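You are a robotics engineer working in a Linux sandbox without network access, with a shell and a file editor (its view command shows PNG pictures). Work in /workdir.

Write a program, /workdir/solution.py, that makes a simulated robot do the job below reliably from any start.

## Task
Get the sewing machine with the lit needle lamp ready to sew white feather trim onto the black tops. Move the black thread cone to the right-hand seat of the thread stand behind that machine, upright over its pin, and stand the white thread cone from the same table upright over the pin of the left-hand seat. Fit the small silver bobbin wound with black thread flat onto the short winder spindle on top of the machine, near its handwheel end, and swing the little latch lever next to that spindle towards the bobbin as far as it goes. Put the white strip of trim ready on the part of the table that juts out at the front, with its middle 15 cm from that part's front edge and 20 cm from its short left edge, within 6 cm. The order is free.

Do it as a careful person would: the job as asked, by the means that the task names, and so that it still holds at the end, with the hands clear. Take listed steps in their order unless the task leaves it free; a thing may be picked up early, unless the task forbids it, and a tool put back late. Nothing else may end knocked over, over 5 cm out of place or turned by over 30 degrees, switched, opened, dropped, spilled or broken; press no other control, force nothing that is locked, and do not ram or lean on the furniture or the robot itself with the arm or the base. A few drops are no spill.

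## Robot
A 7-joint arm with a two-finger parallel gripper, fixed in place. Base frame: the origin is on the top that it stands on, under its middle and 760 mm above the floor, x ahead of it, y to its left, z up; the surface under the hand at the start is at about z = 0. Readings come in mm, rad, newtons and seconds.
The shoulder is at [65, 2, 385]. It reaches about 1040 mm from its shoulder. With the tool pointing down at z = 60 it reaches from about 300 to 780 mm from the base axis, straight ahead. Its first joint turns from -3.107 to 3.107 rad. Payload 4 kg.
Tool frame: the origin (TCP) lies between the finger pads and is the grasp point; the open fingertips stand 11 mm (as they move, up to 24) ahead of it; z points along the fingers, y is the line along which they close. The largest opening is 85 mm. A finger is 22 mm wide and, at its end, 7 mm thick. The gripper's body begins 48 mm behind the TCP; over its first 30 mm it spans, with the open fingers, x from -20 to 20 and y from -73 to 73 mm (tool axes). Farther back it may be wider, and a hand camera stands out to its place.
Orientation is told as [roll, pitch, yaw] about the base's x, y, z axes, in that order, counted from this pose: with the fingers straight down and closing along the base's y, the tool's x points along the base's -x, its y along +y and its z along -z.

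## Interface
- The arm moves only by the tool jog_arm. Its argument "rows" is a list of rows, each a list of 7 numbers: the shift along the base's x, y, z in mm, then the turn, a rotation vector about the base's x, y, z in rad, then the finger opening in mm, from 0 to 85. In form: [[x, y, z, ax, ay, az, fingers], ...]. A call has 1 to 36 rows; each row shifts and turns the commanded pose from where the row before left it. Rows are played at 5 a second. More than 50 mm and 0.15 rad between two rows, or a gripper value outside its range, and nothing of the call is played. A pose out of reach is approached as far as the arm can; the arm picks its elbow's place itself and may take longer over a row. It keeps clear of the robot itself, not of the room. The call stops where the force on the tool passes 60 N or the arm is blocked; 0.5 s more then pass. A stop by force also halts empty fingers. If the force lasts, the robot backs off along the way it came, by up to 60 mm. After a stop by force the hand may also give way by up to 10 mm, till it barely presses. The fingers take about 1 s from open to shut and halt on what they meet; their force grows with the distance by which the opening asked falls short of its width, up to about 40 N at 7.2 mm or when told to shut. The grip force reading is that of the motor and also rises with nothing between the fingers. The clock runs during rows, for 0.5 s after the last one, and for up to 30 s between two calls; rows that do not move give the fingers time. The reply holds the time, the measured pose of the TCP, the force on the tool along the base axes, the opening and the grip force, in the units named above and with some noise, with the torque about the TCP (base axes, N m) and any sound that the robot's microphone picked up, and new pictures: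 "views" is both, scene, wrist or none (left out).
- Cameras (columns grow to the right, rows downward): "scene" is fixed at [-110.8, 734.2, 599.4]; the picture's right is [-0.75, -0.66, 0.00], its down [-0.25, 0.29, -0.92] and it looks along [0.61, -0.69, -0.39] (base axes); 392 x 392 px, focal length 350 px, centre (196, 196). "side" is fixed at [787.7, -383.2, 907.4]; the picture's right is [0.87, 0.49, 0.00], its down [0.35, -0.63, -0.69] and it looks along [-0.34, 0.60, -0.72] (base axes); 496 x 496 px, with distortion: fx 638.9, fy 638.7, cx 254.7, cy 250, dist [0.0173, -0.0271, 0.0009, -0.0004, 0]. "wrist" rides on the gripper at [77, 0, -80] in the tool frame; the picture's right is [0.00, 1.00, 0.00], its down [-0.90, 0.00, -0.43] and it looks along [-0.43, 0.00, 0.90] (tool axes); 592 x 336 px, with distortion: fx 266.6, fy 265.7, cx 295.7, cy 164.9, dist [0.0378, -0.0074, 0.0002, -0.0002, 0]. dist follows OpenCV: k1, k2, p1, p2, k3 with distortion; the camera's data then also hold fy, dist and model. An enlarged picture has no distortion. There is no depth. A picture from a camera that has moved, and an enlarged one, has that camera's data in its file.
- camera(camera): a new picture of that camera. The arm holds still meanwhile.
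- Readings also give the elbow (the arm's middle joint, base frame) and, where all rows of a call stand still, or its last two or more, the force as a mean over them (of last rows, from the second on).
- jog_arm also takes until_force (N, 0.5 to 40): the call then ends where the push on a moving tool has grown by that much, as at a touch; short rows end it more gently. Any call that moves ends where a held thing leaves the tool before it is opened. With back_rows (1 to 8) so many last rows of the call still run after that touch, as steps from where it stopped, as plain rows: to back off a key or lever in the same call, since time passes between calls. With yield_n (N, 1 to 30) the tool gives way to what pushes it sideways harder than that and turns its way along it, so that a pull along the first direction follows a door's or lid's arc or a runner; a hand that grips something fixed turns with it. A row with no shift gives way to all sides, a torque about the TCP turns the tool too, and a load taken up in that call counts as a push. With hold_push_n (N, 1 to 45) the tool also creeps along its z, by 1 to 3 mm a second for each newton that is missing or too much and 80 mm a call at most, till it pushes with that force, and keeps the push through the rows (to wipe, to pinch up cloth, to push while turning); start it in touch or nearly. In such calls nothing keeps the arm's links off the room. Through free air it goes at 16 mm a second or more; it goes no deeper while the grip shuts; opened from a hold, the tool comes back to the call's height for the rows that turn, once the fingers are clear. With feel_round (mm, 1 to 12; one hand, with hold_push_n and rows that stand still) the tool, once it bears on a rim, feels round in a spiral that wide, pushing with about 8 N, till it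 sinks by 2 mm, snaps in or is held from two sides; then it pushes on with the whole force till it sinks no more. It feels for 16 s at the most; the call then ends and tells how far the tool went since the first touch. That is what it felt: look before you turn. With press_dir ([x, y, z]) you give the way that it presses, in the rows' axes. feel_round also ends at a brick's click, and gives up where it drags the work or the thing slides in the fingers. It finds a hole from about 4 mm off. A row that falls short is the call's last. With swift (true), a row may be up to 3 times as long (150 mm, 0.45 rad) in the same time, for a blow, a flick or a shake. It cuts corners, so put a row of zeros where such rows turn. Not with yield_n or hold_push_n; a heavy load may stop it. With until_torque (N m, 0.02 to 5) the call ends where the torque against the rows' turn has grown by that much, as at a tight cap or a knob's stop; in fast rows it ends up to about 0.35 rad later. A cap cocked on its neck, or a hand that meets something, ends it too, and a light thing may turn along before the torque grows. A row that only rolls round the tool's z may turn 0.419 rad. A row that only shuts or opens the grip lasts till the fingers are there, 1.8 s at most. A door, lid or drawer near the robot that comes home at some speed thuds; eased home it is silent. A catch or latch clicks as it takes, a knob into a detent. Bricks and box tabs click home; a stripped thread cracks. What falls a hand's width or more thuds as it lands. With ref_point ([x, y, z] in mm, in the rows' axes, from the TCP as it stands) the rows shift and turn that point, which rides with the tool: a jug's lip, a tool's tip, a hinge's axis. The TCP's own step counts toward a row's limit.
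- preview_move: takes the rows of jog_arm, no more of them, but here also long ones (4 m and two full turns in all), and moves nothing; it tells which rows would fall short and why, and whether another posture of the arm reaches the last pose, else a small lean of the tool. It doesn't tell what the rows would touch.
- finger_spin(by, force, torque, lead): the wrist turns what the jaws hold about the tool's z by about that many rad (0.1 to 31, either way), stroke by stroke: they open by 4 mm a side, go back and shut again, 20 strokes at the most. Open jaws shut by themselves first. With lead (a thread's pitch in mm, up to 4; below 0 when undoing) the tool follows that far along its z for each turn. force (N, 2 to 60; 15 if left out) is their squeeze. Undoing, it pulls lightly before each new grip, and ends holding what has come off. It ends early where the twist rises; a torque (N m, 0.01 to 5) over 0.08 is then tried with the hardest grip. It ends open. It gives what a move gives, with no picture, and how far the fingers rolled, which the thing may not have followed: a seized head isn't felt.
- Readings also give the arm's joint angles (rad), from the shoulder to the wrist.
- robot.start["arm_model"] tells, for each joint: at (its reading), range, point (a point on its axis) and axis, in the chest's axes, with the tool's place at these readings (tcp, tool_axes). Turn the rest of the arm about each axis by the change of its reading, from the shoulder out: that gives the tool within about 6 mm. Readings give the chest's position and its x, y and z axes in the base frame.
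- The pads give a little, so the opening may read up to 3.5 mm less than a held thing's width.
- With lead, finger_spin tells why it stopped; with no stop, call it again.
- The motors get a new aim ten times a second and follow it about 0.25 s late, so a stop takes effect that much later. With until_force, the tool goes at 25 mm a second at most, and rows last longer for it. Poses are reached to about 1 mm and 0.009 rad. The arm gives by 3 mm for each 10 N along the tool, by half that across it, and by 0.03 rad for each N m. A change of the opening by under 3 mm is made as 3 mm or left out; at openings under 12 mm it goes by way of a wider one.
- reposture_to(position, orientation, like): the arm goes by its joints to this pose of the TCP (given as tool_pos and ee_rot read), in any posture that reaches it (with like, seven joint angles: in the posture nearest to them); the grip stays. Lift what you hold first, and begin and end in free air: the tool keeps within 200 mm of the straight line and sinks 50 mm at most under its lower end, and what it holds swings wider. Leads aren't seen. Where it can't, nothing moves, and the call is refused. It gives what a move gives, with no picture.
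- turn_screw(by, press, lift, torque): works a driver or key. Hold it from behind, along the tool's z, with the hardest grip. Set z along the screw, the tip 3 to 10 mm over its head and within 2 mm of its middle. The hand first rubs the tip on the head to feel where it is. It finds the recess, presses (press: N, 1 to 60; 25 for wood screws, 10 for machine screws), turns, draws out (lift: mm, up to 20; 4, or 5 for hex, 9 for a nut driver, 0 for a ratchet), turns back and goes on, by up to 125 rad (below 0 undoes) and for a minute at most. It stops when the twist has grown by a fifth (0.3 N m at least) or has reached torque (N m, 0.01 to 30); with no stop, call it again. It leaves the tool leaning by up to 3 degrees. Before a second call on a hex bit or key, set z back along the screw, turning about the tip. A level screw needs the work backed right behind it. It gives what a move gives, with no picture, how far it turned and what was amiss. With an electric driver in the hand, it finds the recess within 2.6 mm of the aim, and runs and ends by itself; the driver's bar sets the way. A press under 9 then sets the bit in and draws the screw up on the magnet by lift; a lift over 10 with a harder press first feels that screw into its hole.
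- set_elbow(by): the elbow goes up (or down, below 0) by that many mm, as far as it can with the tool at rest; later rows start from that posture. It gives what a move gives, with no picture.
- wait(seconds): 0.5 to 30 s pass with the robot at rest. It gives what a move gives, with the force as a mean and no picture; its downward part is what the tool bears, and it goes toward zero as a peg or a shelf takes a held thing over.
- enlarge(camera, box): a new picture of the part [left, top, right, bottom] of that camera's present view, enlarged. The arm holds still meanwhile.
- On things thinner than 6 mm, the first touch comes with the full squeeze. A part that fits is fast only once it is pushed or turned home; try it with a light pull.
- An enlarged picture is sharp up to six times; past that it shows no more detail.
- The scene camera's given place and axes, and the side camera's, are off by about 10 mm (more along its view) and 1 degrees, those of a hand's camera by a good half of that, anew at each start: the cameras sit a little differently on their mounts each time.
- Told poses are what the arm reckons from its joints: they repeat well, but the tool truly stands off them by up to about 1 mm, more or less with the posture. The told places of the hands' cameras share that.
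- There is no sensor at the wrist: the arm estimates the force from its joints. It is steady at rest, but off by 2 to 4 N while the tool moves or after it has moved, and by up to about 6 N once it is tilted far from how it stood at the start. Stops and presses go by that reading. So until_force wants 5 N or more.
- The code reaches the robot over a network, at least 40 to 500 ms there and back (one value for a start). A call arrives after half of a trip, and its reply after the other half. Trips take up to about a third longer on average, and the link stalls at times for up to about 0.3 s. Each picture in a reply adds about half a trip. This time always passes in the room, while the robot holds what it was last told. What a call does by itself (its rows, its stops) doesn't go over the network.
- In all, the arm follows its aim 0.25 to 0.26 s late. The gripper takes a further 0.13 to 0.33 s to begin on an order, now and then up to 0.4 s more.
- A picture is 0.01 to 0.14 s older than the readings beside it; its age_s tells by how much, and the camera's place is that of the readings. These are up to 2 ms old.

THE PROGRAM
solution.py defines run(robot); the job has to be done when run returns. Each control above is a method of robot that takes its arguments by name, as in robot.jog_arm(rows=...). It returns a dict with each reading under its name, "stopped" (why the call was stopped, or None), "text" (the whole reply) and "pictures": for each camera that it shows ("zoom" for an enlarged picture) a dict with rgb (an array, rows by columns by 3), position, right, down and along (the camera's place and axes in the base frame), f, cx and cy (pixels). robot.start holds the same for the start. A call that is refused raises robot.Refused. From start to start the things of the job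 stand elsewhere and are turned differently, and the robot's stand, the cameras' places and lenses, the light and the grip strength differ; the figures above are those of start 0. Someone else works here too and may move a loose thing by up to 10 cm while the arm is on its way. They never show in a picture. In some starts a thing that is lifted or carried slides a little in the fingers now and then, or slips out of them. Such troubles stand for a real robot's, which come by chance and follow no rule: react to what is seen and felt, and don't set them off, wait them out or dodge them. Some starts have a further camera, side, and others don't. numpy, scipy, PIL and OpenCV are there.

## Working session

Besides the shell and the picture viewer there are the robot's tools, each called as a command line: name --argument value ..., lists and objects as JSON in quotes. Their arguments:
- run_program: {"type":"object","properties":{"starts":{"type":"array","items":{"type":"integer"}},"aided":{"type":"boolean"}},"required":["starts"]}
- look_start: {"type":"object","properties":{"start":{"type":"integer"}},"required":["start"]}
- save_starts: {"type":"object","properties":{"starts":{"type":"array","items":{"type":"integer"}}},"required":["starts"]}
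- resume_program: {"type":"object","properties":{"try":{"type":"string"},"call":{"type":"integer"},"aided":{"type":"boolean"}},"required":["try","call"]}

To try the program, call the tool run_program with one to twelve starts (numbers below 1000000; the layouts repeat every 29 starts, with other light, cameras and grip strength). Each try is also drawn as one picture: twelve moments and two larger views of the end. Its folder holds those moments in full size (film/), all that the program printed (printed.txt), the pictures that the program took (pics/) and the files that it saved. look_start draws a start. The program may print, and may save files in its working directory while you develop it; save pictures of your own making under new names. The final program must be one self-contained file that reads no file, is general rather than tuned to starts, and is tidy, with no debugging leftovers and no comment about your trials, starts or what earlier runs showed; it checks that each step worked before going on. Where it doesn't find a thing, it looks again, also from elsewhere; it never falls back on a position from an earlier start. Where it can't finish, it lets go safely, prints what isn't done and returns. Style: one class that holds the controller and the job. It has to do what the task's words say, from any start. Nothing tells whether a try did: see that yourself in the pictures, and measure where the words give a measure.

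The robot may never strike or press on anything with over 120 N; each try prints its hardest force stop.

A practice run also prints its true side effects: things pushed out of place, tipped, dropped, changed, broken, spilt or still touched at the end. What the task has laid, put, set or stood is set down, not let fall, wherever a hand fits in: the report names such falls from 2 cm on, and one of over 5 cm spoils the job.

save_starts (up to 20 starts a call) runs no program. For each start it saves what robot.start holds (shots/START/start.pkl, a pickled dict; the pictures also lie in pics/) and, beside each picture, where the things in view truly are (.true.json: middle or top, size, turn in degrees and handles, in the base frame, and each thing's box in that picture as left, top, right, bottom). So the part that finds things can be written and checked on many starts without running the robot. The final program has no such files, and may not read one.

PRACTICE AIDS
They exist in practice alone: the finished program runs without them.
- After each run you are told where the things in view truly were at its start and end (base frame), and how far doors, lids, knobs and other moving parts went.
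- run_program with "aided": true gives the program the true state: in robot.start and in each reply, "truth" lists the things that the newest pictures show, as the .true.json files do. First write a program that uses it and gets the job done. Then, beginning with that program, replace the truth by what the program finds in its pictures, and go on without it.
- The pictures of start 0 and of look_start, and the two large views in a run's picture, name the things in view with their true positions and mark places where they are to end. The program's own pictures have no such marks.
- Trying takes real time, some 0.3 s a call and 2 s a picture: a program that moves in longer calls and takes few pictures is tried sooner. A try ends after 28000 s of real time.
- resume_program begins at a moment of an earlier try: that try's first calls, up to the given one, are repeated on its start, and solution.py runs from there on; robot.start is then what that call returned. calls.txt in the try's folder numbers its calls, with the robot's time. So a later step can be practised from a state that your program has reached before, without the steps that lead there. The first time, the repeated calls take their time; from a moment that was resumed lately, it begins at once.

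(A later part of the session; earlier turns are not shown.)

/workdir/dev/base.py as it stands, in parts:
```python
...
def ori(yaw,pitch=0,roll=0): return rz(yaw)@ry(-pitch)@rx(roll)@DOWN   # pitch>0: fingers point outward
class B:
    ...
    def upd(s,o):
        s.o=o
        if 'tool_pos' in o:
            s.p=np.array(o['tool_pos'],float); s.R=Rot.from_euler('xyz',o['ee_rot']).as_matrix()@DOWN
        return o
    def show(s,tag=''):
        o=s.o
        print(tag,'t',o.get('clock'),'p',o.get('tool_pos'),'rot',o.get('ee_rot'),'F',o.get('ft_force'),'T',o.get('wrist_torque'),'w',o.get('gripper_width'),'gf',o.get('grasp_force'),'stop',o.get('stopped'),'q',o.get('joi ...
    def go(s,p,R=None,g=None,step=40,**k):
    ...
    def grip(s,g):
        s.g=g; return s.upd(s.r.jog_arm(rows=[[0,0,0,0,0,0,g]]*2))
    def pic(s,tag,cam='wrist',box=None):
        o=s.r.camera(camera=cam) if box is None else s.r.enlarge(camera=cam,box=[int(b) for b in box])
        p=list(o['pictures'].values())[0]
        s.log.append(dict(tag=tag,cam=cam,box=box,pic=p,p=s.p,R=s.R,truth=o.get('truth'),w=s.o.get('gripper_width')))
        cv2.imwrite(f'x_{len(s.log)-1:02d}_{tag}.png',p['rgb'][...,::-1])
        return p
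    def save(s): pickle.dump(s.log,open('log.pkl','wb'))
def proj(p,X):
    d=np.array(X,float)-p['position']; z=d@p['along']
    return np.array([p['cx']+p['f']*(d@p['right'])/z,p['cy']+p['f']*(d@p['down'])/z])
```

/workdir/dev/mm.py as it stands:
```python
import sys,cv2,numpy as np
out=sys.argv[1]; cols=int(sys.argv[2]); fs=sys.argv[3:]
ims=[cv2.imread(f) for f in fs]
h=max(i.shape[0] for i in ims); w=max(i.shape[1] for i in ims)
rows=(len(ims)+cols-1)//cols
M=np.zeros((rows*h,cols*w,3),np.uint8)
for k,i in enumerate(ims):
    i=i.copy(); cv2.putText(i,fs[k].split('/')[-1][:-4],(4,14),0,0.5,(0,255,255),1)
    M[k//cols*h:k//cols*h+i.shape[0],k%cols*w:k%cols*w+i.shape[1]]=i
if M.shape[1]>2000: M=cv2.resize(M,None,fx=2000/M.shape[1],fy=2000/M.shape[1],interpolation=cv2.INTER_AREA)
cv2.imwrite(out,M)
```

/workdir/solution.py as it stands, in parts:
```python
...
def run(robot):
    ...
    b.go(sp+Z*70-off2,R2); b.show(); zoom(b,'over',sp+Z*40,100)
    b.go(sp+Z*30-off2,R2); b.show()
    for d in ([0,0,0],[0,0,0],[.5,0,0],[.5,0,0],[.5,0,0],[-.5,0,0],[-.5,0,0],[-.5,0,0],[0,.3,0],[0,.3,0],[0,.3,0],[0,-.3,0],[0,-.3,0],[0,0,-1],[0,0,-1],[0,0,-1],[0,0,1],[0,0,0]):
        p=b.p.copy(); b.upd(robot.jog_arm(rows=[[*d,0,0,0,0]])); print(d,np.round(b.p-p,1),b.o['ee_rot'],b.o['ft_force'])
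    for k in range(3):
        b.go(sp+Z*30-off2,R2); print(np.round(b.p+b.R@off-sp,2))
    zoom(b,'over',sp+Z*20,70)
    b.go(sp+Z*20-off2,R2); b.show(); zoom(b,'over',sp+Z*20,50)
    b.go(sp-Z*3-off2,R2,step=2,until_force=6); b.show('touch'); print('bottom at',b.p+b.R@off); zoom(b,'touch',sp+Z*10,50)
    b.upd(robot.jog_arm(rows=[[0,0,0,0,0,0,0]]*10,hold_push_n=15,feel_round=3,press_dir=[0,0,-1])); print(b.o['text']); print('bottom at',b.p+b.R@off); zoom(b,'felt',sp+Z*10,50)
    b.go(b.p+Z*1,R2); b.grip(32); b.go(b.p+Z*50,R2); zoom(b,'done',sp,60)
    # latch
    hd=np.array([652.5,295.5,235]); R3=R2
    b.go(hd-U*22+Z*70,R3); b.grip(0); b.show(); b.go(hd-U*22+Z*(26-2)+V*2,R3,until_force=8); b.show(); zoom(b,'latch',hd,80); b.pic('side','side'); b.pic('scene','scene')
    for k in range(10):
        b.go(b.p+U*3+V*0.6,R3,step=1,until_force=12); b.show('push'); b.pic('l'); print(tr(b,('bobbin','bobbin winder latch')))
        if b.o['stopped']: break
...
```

View /workdir/dev/a.png

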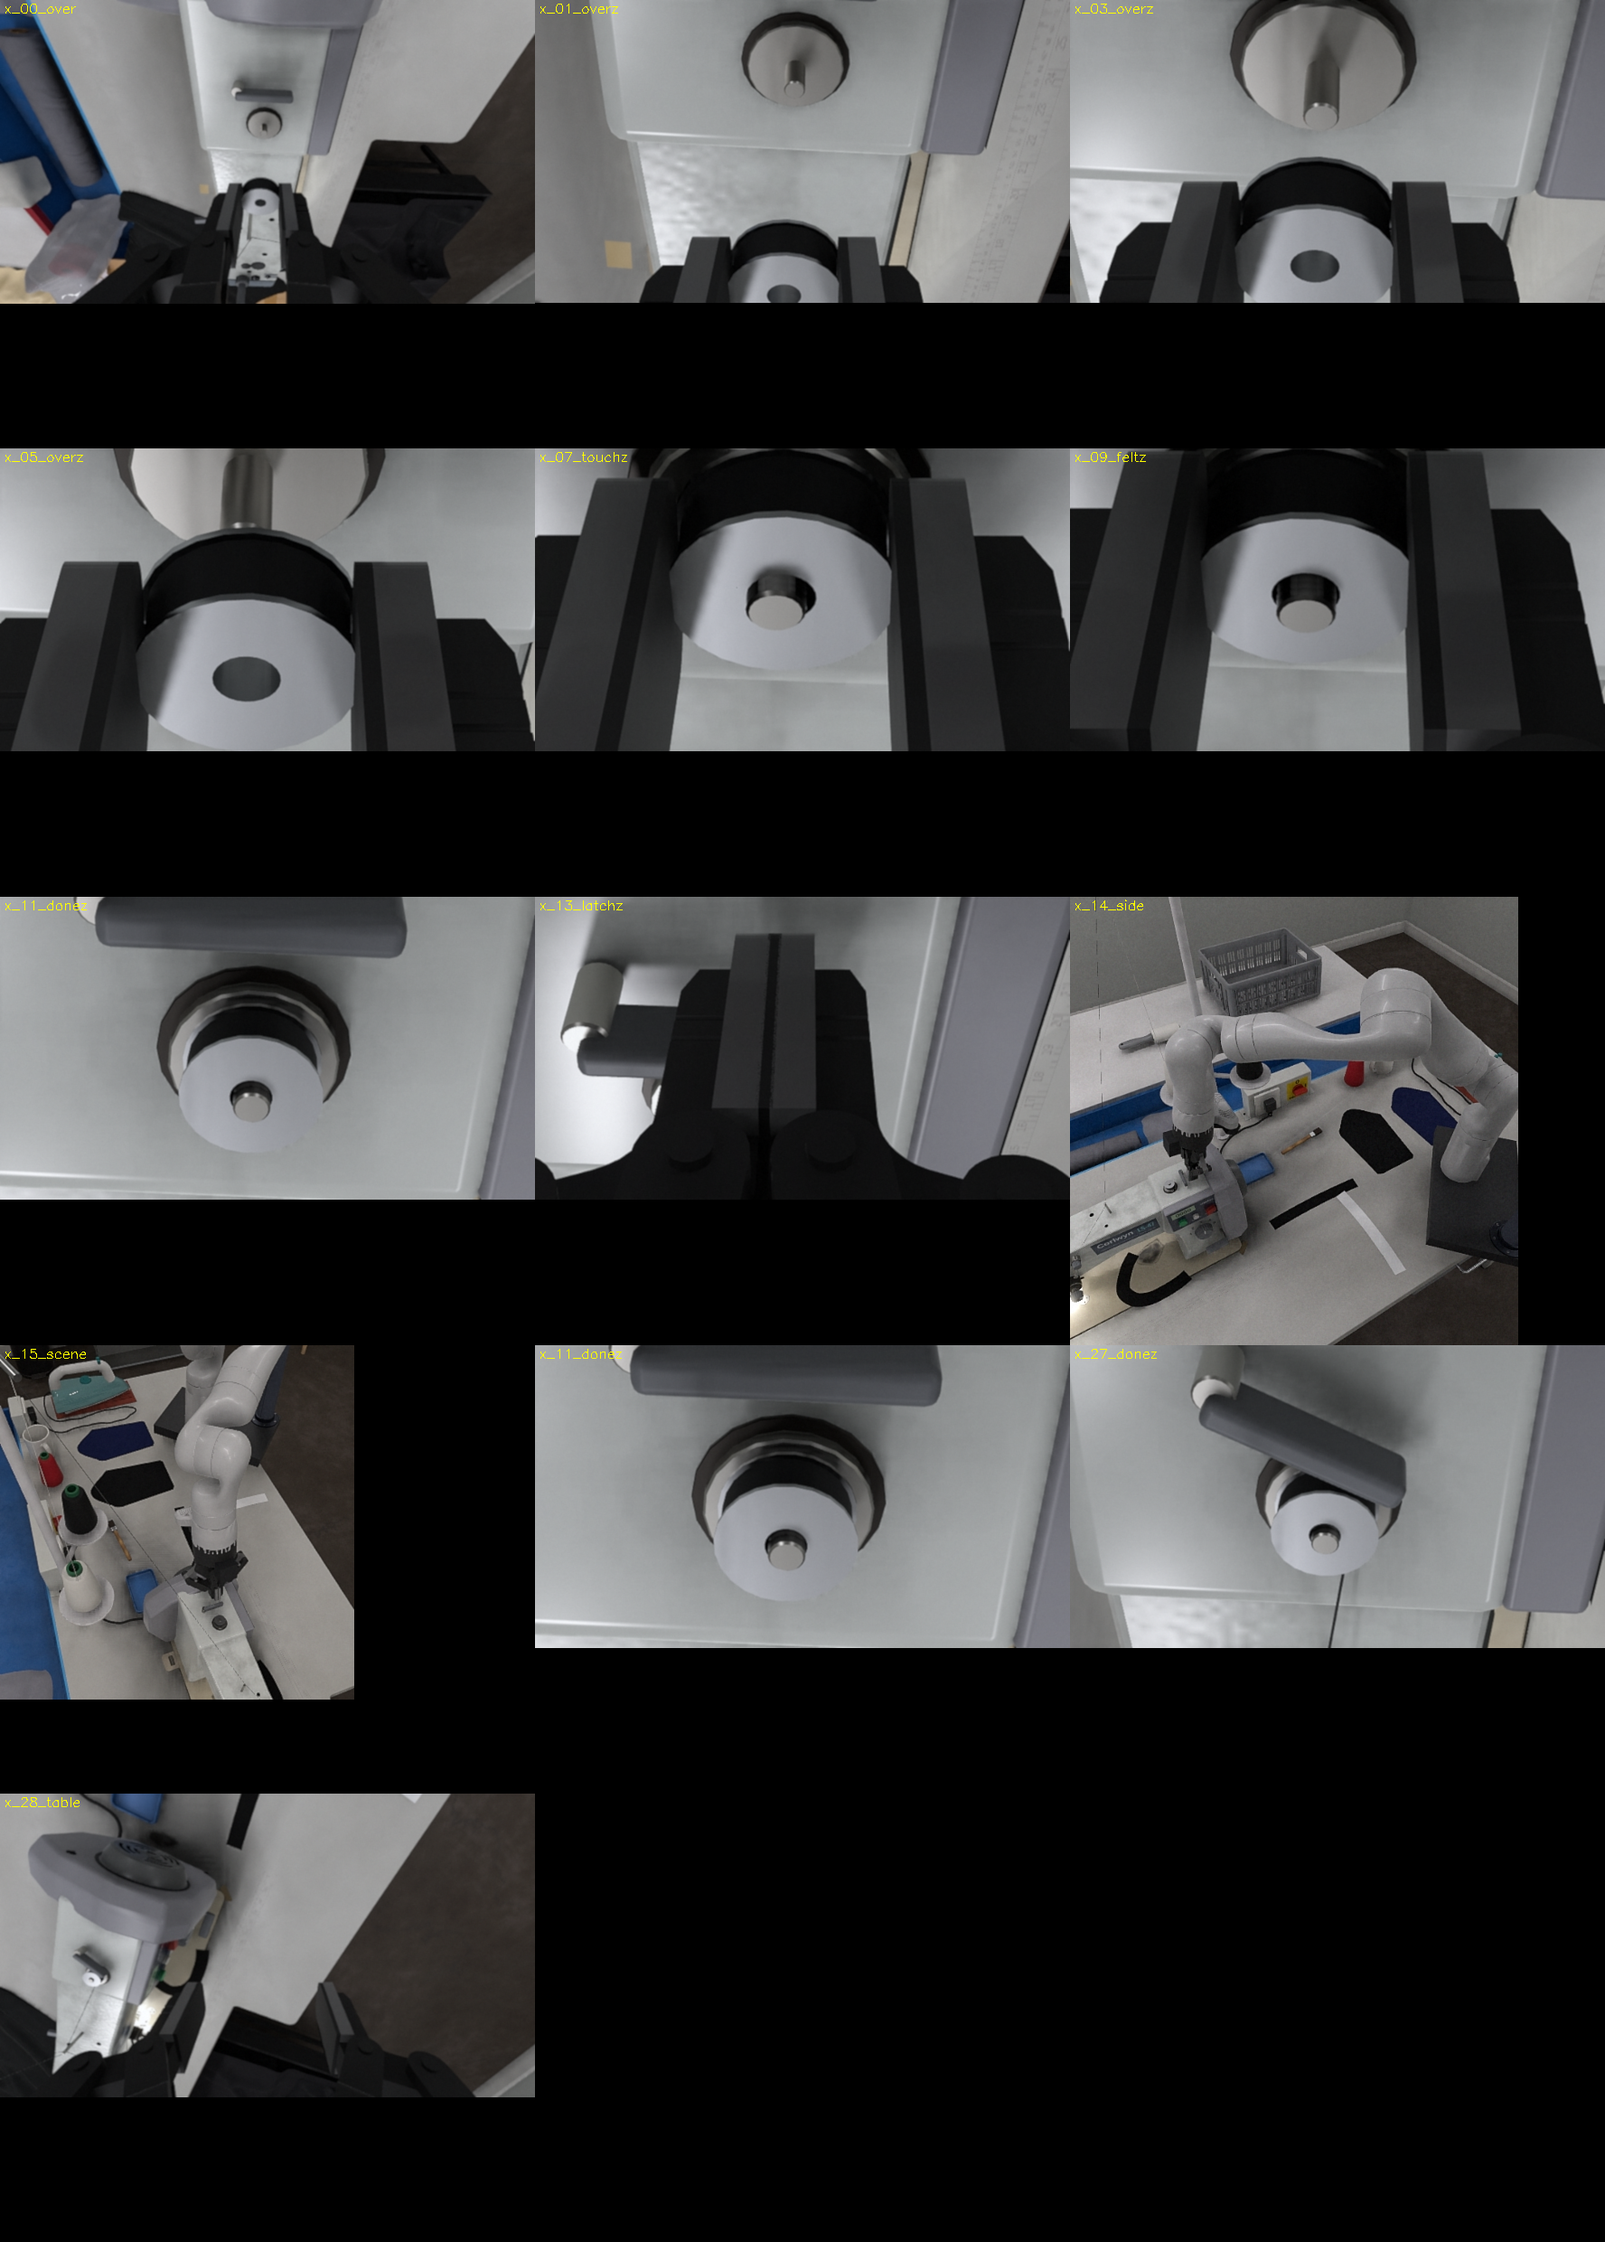

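```bash
cd /workdir; tail -2 runs/007_start3/calls.txt; cat > dev/e5.py <<'E'
def tr(b):
    return [(t.get('centre'),t.get('lies_open'),t.get('top_z'),t.get('own_corners')) for t in b.log[-1]['truth'] if t['name']=='feather trim']
def run(robot):
    b=B(robot); b.show('start'); Z=np.array([0,0,1.]); U=np.array([.7071,.7071,0]); V=np.array([.7071,-.7071,0])
    b.go([400,300,400],ori(150,0)); R=ori(-135,15); b.go([400,300,400],ori(-135,0)); b.show(); b.pic('over')
    b.go([450,400,400],ori(-135,-20)); b.pic('over')
    e=np.array([160.5,266.5,0])+V*28; tz=R[:,2]
    b.go(e+Z*120,R,g=36); b.show(); b.pic('above')
    b.go(e+Z*15-tz*23,R); b.go(e-Z*5-tz*23,R,step=2,until_force=6); b.show('touch'); b.pic('touch')
    b.upd(robot.jog_arm(rows=[[0,0,0,0,0,0,36]]*3+[[0,0,0,0,0,0,g] for g in (30,24,18,12,6,0,0,0,0)],hold_push_n=4,press_dir=[0,0,-1])); b.g=0; b.show('pinch'); print(b.o['text']); b.pic('pinch'); print(tr(b))
    b.go(b.p+Z*15,R); b.show(); b.pic('lift'); b.pic('lift','side'); print(tr(b))
    z=b.p[2]
    uv=lambda u,v: U*u+V*v+Z*z
    for u,v in ((400,-30),(500,-10),(600,20),(690,35),(745,35)):
        b.go(uv(u,v),R,step=15); b.show(); b.pic('drag'); b.pic('drag','side'); print(tr(b))
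    b.go(b.p-Z*12,R); b.grip(40); b.go(b.p+Z*100,R); b.pic('end'); b.pic('end','side'); print(tr(b))
    b.save()
E
cat dev/base.py dev/e5.py > solution.py
```

```text
146 165.4 s jog_arm
147 165.5 s camera
```

resume_program --try "007_start3" --call 146 --aided true

```text
start 3: the program ran to its end; ended at 215 s after 35 calls; force stops 0; side effects: none; picture: runs/008_start3/film.png
truly, at the start (base frame, mm): thread cone middle [760.0, 67.0, 318.0], turned -135.0 degrees; thread stand second seat top [619.0, -32.0, 260.0], turned -135.0 degrees; thread cone middle [329.0, 369.0, 58.0], turned -154.0 degrees; thread stand first seat top [760.0, 67.0, 260.0], turned -135.0 degrees; bobbin middle [531.0, 361.0, 5.0], turned -138.0 degrees; winder spindle top [682.0, 308.0, 226.0], turned -135.0 degrees; bobbin winder latch middle [664.0, 283.0, 233.0], turned to 0.0 degrees (shut 0.0, open 26.0); feather trim middle [247.0, 177.0, 1.0], its own corners [[149.0, 257.0, 1.0], [332.0, 82.0, 2.0], [350.0, 106.0, 1.0], [172.0, 276.0, 1.0]], 100% lying open; sewing table front strip top [170.0, 156.0, 0.0], turned -135.0 degrees
truly, at the end (base frame, mm): thread cone middle [619.0, -32.0, 318.0], turned -135.0 degrees; thread stand second seat top [619.0, -32.0, 260.0], turned -135.0 degrees; thread cone middle [760.0, 66.0, 318.0], turned -154.0 degrees; thread stand first seat top [760.0, 67.0, 260.0], turned -135.0 degrees; bobbin middle [682.0, 307.0, 231.0], turned -64.0 degrees; winder spindle top [682.0, 308.0, 226.0], turned -135.0 degrees; bobbin winder latch middle [670.0, 286.0, 233.0], turned to 26.0 degrees (shut 0.0, open 26.0); feather trim middle [485.0, 402.0, 2.0], its own corners [[495.0, 495.0, 2.0], [424.0, 295.0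, 1.0], [452.0, 284.0, 1.0], [521.0, 510.0, 1.0]], 100% lying open; sewing table front strip top [170.0, 156.0, 0.0], turned -135.0 degrees; reverse lever middle [588.0, 332.0, 56.0], turned to -0.0 degrees (shut 0.0, open 24.0); stitch length dial middle [617.0, 331.0, 98.0], turned to 0.0 degrees (shut -90.0, open 90.0); winder spindle middle [682.0, 308.0, 225.0], turned to -12.7 degrees (shut 0.0, open 360.0); feather trim middle [730.0, 447.0, 2.0], its own corners [[733.0, 500.0, 3.0], [632.0, 409.0, 1.0], [807.0, 388.0, 3.0], [808.0, 401.0, 3.0]], 100% lying open; handwheel middle [582.0, 207.0, 150.0], turned to 0.0 degrees (shut 0.0, open 360.0); pre-tension knob middle [796.0, 497.0, 188.0], turned to 90.0 degrees (shut 0.0, open 180.0); thread tension knob middle [819.0, 528.0, 85.0], turned to 90.0 degrees (shut 0.0, open 180.0)
truly, parts that move: bobbin winder latch turns from 0 (shut) to 26 (open) degrees: 0 at the start, 0 to 26 on the way, 26 at the end; winder spindle turns from 0 (shut) to 360 (open) degrees: 0 at the start, -12.8 to 0 on the way, -12.7 at the end; handwheel turns from 0 (shut) to 360 (open) degrees: 0 at the start, 0 to 0 on the way, 0 at the end; power switch turns from -14 (shut) to 14 (open) degrees: 14 at the start, 14 to 14 on the way, 14 at the end; needle lamp button slides from 0 (shut) to 3 (open) mm: -0 at the start, -0 to -0 on the way, -0 at the end; sew button slides from 0 (shut) to 3 (open) mm: -0 at the start, -0 to -0 on the way, -0 at the end; stitch length dial turns from -90 (shut) to 90 (open) degrees: 0 at the start, 0 to 0 on the way, 0 at the end; reverse lever turns from 0 (shut) to 24 (open) degrees: -0 at the start, -0 to -0 on the way, -0 at the end
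0.2, 0.03, -0.18] w 6.7 gf 31.1 stop None q [0.977, 0.929, 0.051, 1.869, -0.152, 0.607, -0.021] el [253.1, 276.1, 637.2]
[([273.0, 224.0, 5.0], 0.93, 30.0, [[243.0, 293.0, 4.0], [292.0, 106.0, 1.0], [320.0, 116.0, 1.0], [266.0, 312.0, 5.0]]), ([402.0, 136.0, 1.0], 1.0, 1.0, [[480.0, 240.0, 1.0], [298.0, 57.0, 1.0], [317.0, 35.0, 1.0], [503.0, 220.0, 1.0]])]
 t 203.1 p [346.3, 361.0, 41.6] rot [0.004, -0.262, -2.351] F [0.6, -1.0, 0.4] T [0.15, -0.14, -0.24] w 6.7 gf 31.6 stop None q [0.929, 1.035, 0.077, 1.503, -0.113, 0.869, -0.003] el [281.0, 286.8, 599.1]
[([329.0, 284.0, 5.0], 0.91, 31.0, [[326.0, 353.0, 7.0], [300.0, 168.0, 1.0], [330.0, 167.0, 1.0], [349.0, 370.0, 5.0]]), ([402.0, 136.0, 1.0], 1.0, 1.0, [[480.0, 240.0, 1.0], [298.0, 57.0, 1.0], [317.0, 35.0, 1.0], [503.0, 220.0, 1.0]])]
 t 205.5 p [439.2, 409.8, 41.5] rot [-0.002, -0.264, -2.356] F [0.4, 1.1, 1.7] T [-0.09, -0.02, -0.06] w 6.7 gf 31.3 stop None q [0.853, 1.203, 0.086, 1.042, -0.098, 1.164, 0.024] el [322.1, 292.1, 536.0]
[([405.0, 340.0, 5.0], 0.9, 30.0, [[418.0, 402.0, 8.0], [348.0, 236.0, 1.0], [377.0, 227.0, 1.0], [442.0, 419.0, 5.0]]), ([402.0, 136.0, 1.0], 1.0, 1.0, [[480.0, 240.0, 1.0], [298.0, 57.0, 1.0], [317.0, 35.0, 1.0], [503.0, 220.0, 1.0]]), ([730.0, 447.0, 2.0], 1.0, 3.0, [[733.0, 500.0, 3.0], [632.0, 409.0, 1.0], [807.0, 388.0, 3.0], [808.0, 401.0, 3.0]])]
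 t 207.8 p [512.6, 462.9, 43.2] rot [-0.002, -0.262, -2.354] F [-1.9, -0.9, 2.4] T [0.26, -0.45, -0.1] w 6.7 gf 31.3 stop None q [0.805, 1.513, 0.099, 0.271, -0.101, 1.621, 0.009] el [354.9, 298.8, 408.9]
[([477.0, 394.0, 5.0], 0.89, 31.0, [[491.0, 455.0, 8.0], [418.0, 292.0, 1.0], [446.0, 282.0, 1.0], [516.0, 471.0, 6.0]]), ([730.0, 447.0, 2.0], 1.0, 3.0, [[733.0, 500.0, 3.0], [632.0, 409.0, 1.0], [807.0, 388.0, 3.0], [808.0, 401.0, 3.0]])]
 t 209.1 p [518.7, 468.6, 42.3] rot [-0.002, -0.255, -2.356] F [-0.8, -0.2, 1.0] T [0.09, -0.14, -0.17] w 6.7 gf 31.8 stop None q [0.794, 1.616, 0.105, 0.026, -0.106, 1.754, -0.005] el [358.1, 295.9, 365.1]
[([484.0, 400.0, 5.0], 0.88, 31.0, [[497.0, 461.0, 8.0], [426.0, 297.0, 1.0], [454.0, 288.0, 1.0], [522.0, 477.0, 6.0]]), ([730.0, 447.0, 2.0], 1.0, 3.0, [[733.0, 500.0, 3.0], [632.0, 409.0, 1.0], [807.0, 388.0, 3.0], [808.0, 401.0, 3.0]])]
[([485.0, 402.0, 2.0], 1.0, 23.0, [[495.0, 495.0, 2.0], [424.0, 295.0, 1.0], [452.0, 284.0, 1.0], [521.0, 510.0, 1.0]]), ([730.0, 447.0, 2.0], 1.0, 3.0, [[733.0, 500.0, 3.0], [632.0, 409.0, 1.0], [807.0, 388.0, 3.0], [808.0, 401.0, 3.0]])]
```

```bash
cd /workdir; R=runs/008_start3; cut -c1-230 $R/printed.txt | head -26; ls $R/x_* | xargs -n1 basename | tr '\n' ' '; python3 dev/mm.py dev/a.png 3 $R/x_00* $R/x_01* $R/x_02* $R/x_04* $R/x_05* $R/x_13*  $R/x_17*
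```

```text
start t 165.4 p [449.2, 299.7, 400.1] rot [-0.004, 0.002, 1.216] F [0.6, 1.0, 1.5] T [0.06, -0.08, -0.11] w 60.5 gf 0.1 stop None q [1.114, 0.51, 0.777, 1.319, -0.347, 1.449, -2.285] el [158.8, 185.1, 750.0]
 t 170.8 p [400.5, 300.4, 399.5] rot [0.003, 0.0, -2.36] F [0.3, 1.2, 1.2] T [-0.07, 0.19, -0.07] w 60.5 gf 0.1 stop None q [0.871, 0.358, 0.218, 1.443, -0.075, 1.349, 0.131] el [160.0, 110.0, 779.1]
 t 175.3 p [179.8, 246.1, 119.8] rot [-0.002, -0.257, -2.354] F [1.5, -0.7, 1.9] T [0.22, -0.09, -0.17] w 36.4 gf 0.0 stop None q [1.08, 0.651, 0.054, 2.189, -0.182, 0.56, -0.079] el [184.9, 222.1, 719.0]
touch t 178.8 p [184.9, 250.8, 25.9] rot [-0.002, -0.26, -2.354] F [1.0, -1.1, 1.8] T [0.24, -0.01, -0.18] w 36.7 gf 0.1 stop stopped in row 8: the force on the tool changed by as much as was asked; the commanded pose now lies on 
pinch t 197.4 p [184.8, 251.2, 27.4] rot [0.004, -0.262, -2.359] F [-0.5, -0.6, 2.9] T [0.4, -0.13, -0.04] w 6.7 gf 31.4 stop None q [1.04, 0.92, 0.007, 2.149, -0.208, 0.335, -0.049] el [234.0, 285.8, 640.1]
clock: 197.4
tool_pos: [184.8, 251.2, 27.4]
ee_rot: [0.004, -0.262, -2.359]
ft_force: [-0.5, -0.6, 2.9]
mean force: [0.09, -0.99, 4.09]
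wrist_torque: [0.4, -0.13, -0.04]
gripper_width: 6.7
grasp_force: 31.4
joint angles: [1.04, 0.92, 0.007, 2.149, -0.208, 0.335, -0.049]
elbow: [234.0, 285.8, 640.1]
joints allow a turn about the tool's z of: [4.014, -4.538]
chest position: [-0.1, -0.2, 384.6]
chest axes: [[1.0, 0.0, 0.0], [0.0, 1.0, 0.0], [0.0, 0.0, 1.0]]
[([241.0, 187.0, 2.0], 1.0, 16.0, [[161.0, 245.0, 1.0], [325.0, 97.0, 1.0], [342.0, 122.0, 1.0], [182.0, 265.0, 1.0]]), ([402.0, 136.0, 1.0], 1.0, 1.0, [[480.0, 240.0, 1.0], [298.0, 57.0, 1.0], [317.0, 35.0, 1.0], [503.0, 220.0, 1
 t 198.4 p [184.6, 251.0, 41.9] rot [0.004, -0.262, -2.359] F [-0.2, -1.1, 1.3] T [0.34, -0.37, -0.13] w 6.7 gf 30.7 stop None q [1.045, 0.878, 0.014, 2.157, -0.202, 0.368, -0.056] el [226.9, 278.0, 654.1]
[([239.0, 188.0, 5.0], 0.91, 31.0, [[167.0, 240.0, 4.0], [322.0, 100.0, 1.0], [339.0, 124.0, 1.0], [189.0, 259.0, 5.0]]), ([402.0, 136.0, 1.0], 1.0, 1.0, [[480.0, 240.0, 1.0], [298.0, 57.0, 1.0], [317.0, 35.0, 1.0], [503.0, 220.0,
 t 200.7 p [261.9, 304.2, 41.7] rot [-0.006, -0.262, -2.358] F [1.3, -0.3, 1.1] T [0.2, 0.03, -0.18] w 6.7 gf 31.1 stop None q [0.977, 0.929, 0.051, 1.869, -0.152, 0.607, -0.021] el [253.1, 276.1, 637.2]
[([273.0, 224.0, 5.0], 0.93, 30.0, [[243.0, 293.0, 4.0], [292.0, 106.0, 1.0], [320.0, 116.0, 1.0], [266.0, 312.0, 5.0]]), ([402.0, 136.0, 1.0], 1.0, 1.0, [[480.0, 240.0, 1.0], [298.0, 57.0, 1.0], [317.0, 35.0, 1.0], [503.0, 220.0,
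 t 203.1 p [346.3, 361.0, 41.6] rot [0.004, -0.262, -2.351] F [0.6, -1.0, 0.4] T [0.15, -0.14, -0.24] w 6.7 gf 31.6 stop None q [0.929, 1.035, 0.077, 1.503, -0.113, 0.869, -0.003] el [281.0, 286.8, 599.1]
[([329.0, 284.0, 5.0], 0.91, 31.0, [[326.0, 353.0, 7.0], [300.0, 168.0, 1.0], [330.0, 167.0, 1.0], [349.0, 370.0, 5.0]]), ([402.0, 136.0, 1.0], 1.0, 1.0, [[480.0, 240.0, 1.0], [298.0, 57.0, 1.0], [317.0, 35.0, 1.0], [503.0, 220.0,
 t 205.5 p [439.2, 409.8, 41.5] rot [-0.002, -0.264, -2.356] F [0.4, 1.1, 1.7] T [-0.09, -0.02, -0.06] w 6.7 gf 31.3 stop None q [0.853, 1.203, 0.086, 1.042, -0.098, 1.164, 0.024] el [322.1, 292.1, 536.0]
x_00_over.png x_01_over.png x_02_above.png x_03_touch.png x_04_pinch.png x_05_lift.png x_06_lift.png x_07_drag.png x_08_drag.png x_09_drag.png x_10_drag.png x_11_drag.png x_12_drag.png x_13_drag.png x_14_drag.png x_15_drag.png x_16_drag.png x_17_end.png x_18_end.png 
```

View /workdir/dev/a.png

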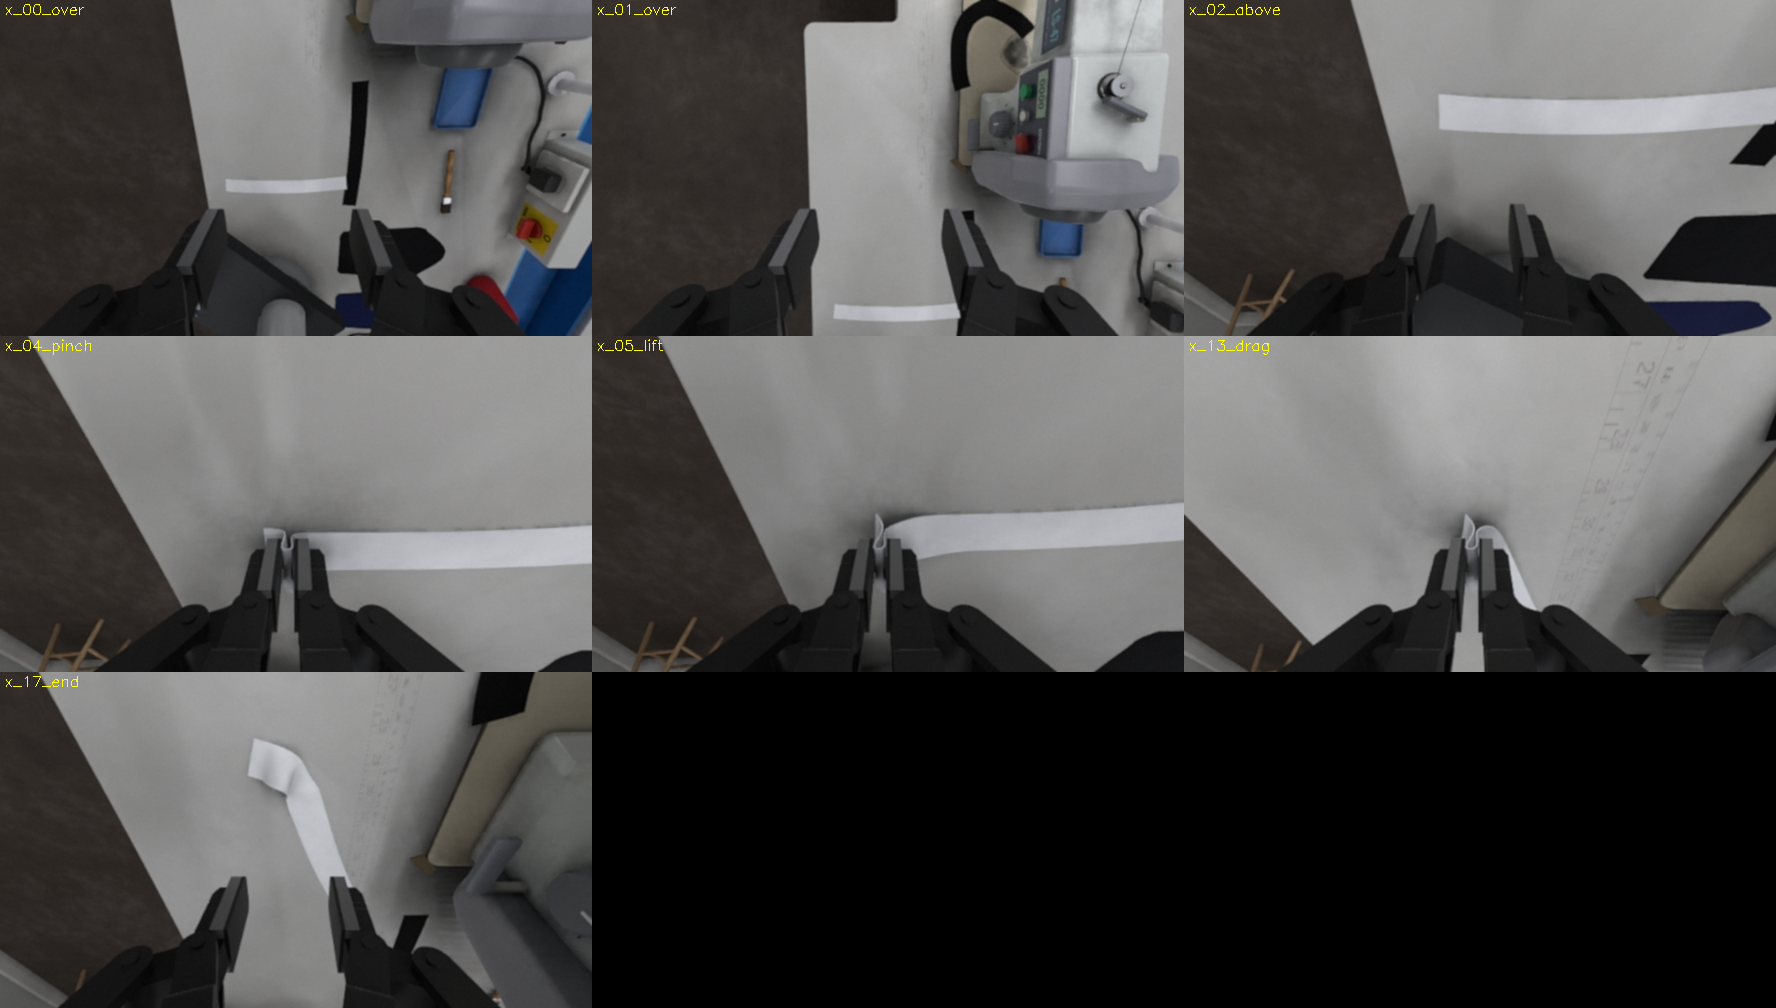

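```bash
cd /workdir; cat > dev/e6.py <<'E'
Z=np.array([0,0,1.]); U=np.array([.70711,.70711,0]); V=np.array([.70711,-.70711,0])
def run(robot):
    b=B(robot); K={}
    def upd():
        for t in b.o.get('truth') or []: put(t)
    def put(t):
        n=t['name']
        if n=='thread cone':
            if t['size'][2]<110 and t['tilt']==0: return
            n='cone'+('B' if ('coneB' not in K and t['centre'][2]>200) or ('coneB' in K and 'coneW' in K and np.linalg.norm(np.subtract(t['centre'],K['coneB']['centre']))<np.linalg.norm(np.subtract(t['centre'],K['coneW']['centre']))) else 'W')
        if n=='feather trim':
            if 'trim' in K and np.linalg.norm(np.subtract(t['centre'],K['trim']['centre']))>130: return
            n='trim'
        K[n]=t
    upd()
    def pic(tag,X=None,h=None):
        if X is None: p=b.pic(tag)
        else:
            cp=b.p+b.R@[77,0,-80]; p=dict(position=cp,right=b.R@[0,1,0],down=b.R@[-.9022,0,-.4314],along=b.R@[-.4314,0,.9022],f=266.6,cx=295.7,cy=164.9)
            u=proj(p,X); u=np.clip(u,[h,h*.566],[592-h,336-h*.566]); p=b.pic(tag,box=[u[0]-h,u[1]-h*.566,u[0]+h,u[1]+h*.566])
        for t in b.log[-1]['truth'] or []: put(t)
    def rep(tag,name):
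        ts=[(t['centre'],t.get('tilt')) for t in (b.o.get('truth') or []) if t['name']==name]
        print(tag,'t',b.o['clock'],'p',b.o['tool_pos'],'w',b.o['gripper_width'],'stop',(b.o['stopped'] or '')[:60],ts,[l for l in b.o['text'].split('\n') if 'sound' in l or 'hear' in l])
    def lookat(X,yaw,pitch,dist,px=(296,130)):
        R=ori(yaw,pitch); d=np.array([-.4314,0,.9022])+(px[0]-296)/266*np.array([0,1,0])+(px[1]-165)/266*np.array([-.9022,0,-.4314]); d/=np.linalg.norm(d)
        b.go(X-R@(d*dist+[77,0,-80]),R)
    b.go([380,230,520]); b.upd(robot.reposture_to(position=[380,230,520],orientation=[0,0,-0.785],like=[0.6,0.1,0,1.4,0,1.6,1.8]))
    b.go([400,250,520],ori(-45,-20)); pic('O1')
    b.go([520,160,480],ori(-45,-5)); pic('O2')
    b.go([560,270,450],ori(-45,0)); pic('O3')
    sp=np.array(K['winder spindle']['top']); s1=np.array(K['thread stand first seat']['top']); s2=np.array(K['thread stand second seat']['top'])
    for yaw,pitch,dist,px in ((-45,0,190,(296,110)),(-45,25,200,(130,110)),(-90,-5,200,(440,110)),(-135,-15,200,(296,70)),(-10,10,260,(450,150)),(0,25,170,(200,120))):
        lookat(sp,yaw,pitch,dist,px); b.show('cal'); pic('cal',sp+Z*4,55)
    R=ori(-45,30); h=V
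    b.go(b.p*[1,1,0]+Z*430,R)
    b.go((s1+s2)/2+Z*220-h*110,ori(-45,15)); pic('stand')
    b.go(s2+Z*180-h*90,ori(-45,20)); pic('seat2')
    def hold(tag,name,p,Rr,step=30,**k):
        b.go(p,Rr,step=step,**k); rep(tag,name); return b.o['gripper_width']>3 and 'left the tool' not in (b.o['stopped'] or '')
    def lost(tag,name):
        print('LOST',tag); b.upd(robot.wait(seconds=1)); rep('after',name); pic('lost'); b.pic('lost','scene'); b.pic('lost','side'); b.go(b.p+Z*60); b.save()
    def cone(key,s,tag):
        c=np.array(K[key]['centre'])-Z*57.5
        if c[2]<100: b.go(c*[1,1,0]+Z*420,R); pic(tag+'_high')
        else: b.go(c+Z*150-h*100,R); pic(tag+'_pre')
        for k in range(3):
            b.go(c+Z*150,R,g=82); pic(tag+'_above'); c2=np.array(K[key]['centre'])-Z*57.5
            if np.linalg.norm(c2-c)<3: break
            print('MOVED',tag,c,c2); c=c2
        b.go(c+Z*80,R,step=15); rep(tag+' at','thread cone'); b.grip(0); rep(tag+' grip','thread cone'); pic(tag+'_grip')
        N='thread cone'
        if not hold(tag+' lift',N,c+Z*152,R,15): lost(tag,N); return False
        if not hold(tag+' up',N,c*[1,1,0]+Z*412-h*(100 if c[2]>100 else 0),R): lost(tag,N); return False
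        if not hold(tag+' over',N,s+Z*152-h*100,R): lost(tag,N); return False
        pic(tag+'_held')
        if not hold(tag+' over',N,s+Z*152,R): lost(tag,N); return False
        pic(tag+'_over')
        b.go(s+Z*74,R,step=3,until_force=6); rep(tag+' down',N)
        b.grip(78); b.go(s+Z*150,R); pic(tag+'_placed'); b.go(s+Z*150-h*100,R)
        return True
    if not cone('coneB',s2,'blk'): return
    if not cone('coneW',s1,'wh'): return
    b.go([380,380,380],ori(-45,0)); pic('tab')
    N='bobbin'; R=ori(-45,12); tz=R[:,2]; bob=np.array(K[N]['centre'])*[1,1,0]
    for k in range(3):
        b.go(bob+Z*70-tz*23-V*20,R,g=40); pic('bobw'); b2=np.array(K[N]['centre'])*[1,1,0]
        if np.linalg.norm(b2-bob)<3: break
        print('MOVED bob',bob,b2); bob=b2
    pic('bob',bob+Z*5,50)
    b.go(bob+Z*20-tz*22.7,R,g=36); pic('bob2',bob+Z*5,50); b.go(bob-Z*5-tz*22.7,R,step=2,until_force=6); rep('touch',N); b.go(b.p+Z*2,R); b.grip(0); rep('grip',N); off=b.R.T@(bob-b.p); pic('bobheld',b.p+b.R@off+Z*5,50)
    for tag,p,Rr in [('lift',b.p+Z*40-V*10,R),('up',[420,280,340],R)]+[('turn',[420,280,340],ori(y,12)) for y in (-135,-225,-290)]+[('over',sp+Z*70-ori(48,12)@off,ori(48,12))]:
        if not hold('bob '+tag,N,p,Rr): lost('bob',N); return
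    R2=ori(48,12); off2=R2@off; pic('sp1',sp+Z*30,60)
    b.go(sp+Z*35-off2,R2); pic('sp2',sp+Z*25,60); rep('hover',N)
    b.go(sp+Z*17-off2,R2,step=5); b.go(sp-Z*3-off2,R2,step=2,until_force=6); rep('down',N); print('bottom at',np.round(b.p+b.R@off-sp,1))
    if (b.p+b.R@off-sp)[2]>5:
        pic('stuck',sp+Z*20,50)
        b.upd(robot.jog_arm(rows=[[0,0,0,0,0,0,0]]*5,hold_push_n=8,feel_round=3,press_dir=[0,0,-1])); rep('felt',N); print(b.o['stopped'],'bottom at',np.round(b.p+b.R@off-sp,1))
    pic('on',sp+Z*9,50)
    b.go(b.p+Z*.5,R2); b.grip(32); b.go(b.p+Z*50,R2); pic('fitted',sp-U*10+Z*9,60)
    hd=sp-U*30-V*12.5+Z*9
    b.go(hd-U*22+Z*70,R2); b.grip(0); b.go(hd-U*22+Z*24+V*2,R2,until_force=8)
    b.go(b.p+U*26+V*4,R2,step=1.5,until_force=20); b.show('latch')
    b.go(b.p-U*6,R2); b.go(b.p+Z*50,R2); b.grip(85); b.go(sp+Z*77-off2,R2); pic('latched',sp-U*10+Z*9,60); print('latch',K['bobbin winder latch']['now'])
    b.go([450,300,400],ori(70,0)); b.go([400,300,400],ori(150,0)); b.go([340,240,400],ori(-135,-15)); pic('trim')
    N='feather trim'; R=ori(-135,20); tz=R[:,2]
    def end():
        c=np.array(K['trim']['own_corners']); return (c[0]+c[3])/2*[1,1,0],(c[1]+c[2])/2*[1,1,0]
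    e,e2=end(); d=(e2-e)/np.linalg.norm(e2-e); e=e+d*28
    b.go(e+Z*120,R,g=36); b.show('above'); pic('trimabove'); print('trim',K['trim']['centre'])
    e,e2=end(); d=(e2-e)/np.linalg.norm(e2-e); e=e+d*28
    b.go(e+Z*15-tz*23,R); b.go(e-Z*5-tz*23,R,step=2,until_force=6); b.show('touch')
    b.upd(robot.jog_arm(rows=[[0,0,0,0,0,0,g] for g in (36,24,12,0,0)],hold_push_n=4,press_dir=[0,0,-1])); b.g=0; b.show('pinch')
    st=np.array(K['sewing table front strip']['top']); goal=st+U*410+V*25
    b.go(b.p+Z*15,R); rep('lift',N); z=b.p[2]
    for (u,v),Rr in (((-200,-50),ori(-110,10)),((-80,-40),ori(-80,0)),((20,-20),ori(-60,0)),((95,0),ori(-50,0,0))):
        b.go(goal+U*u+V*v+Z*z,Rr,step=15); rep('drag',N)
        if b.o['stopped']: lost('trim',N); return
    b.go(b.p-Z*10); b.grip(40); b.go(b.p+Z*100); b.grip(85); b.go([400,300,450],ori(-45,-20)); pic('end'); print([(t['centre'],t['lies_open'],t['top_z']) for t in b.log[-1]['truth'] if t['name']==N],goal)
    b.save()
E
cat dev/base.py dev/e6.py > solution.py
```

```text
(no output)
```

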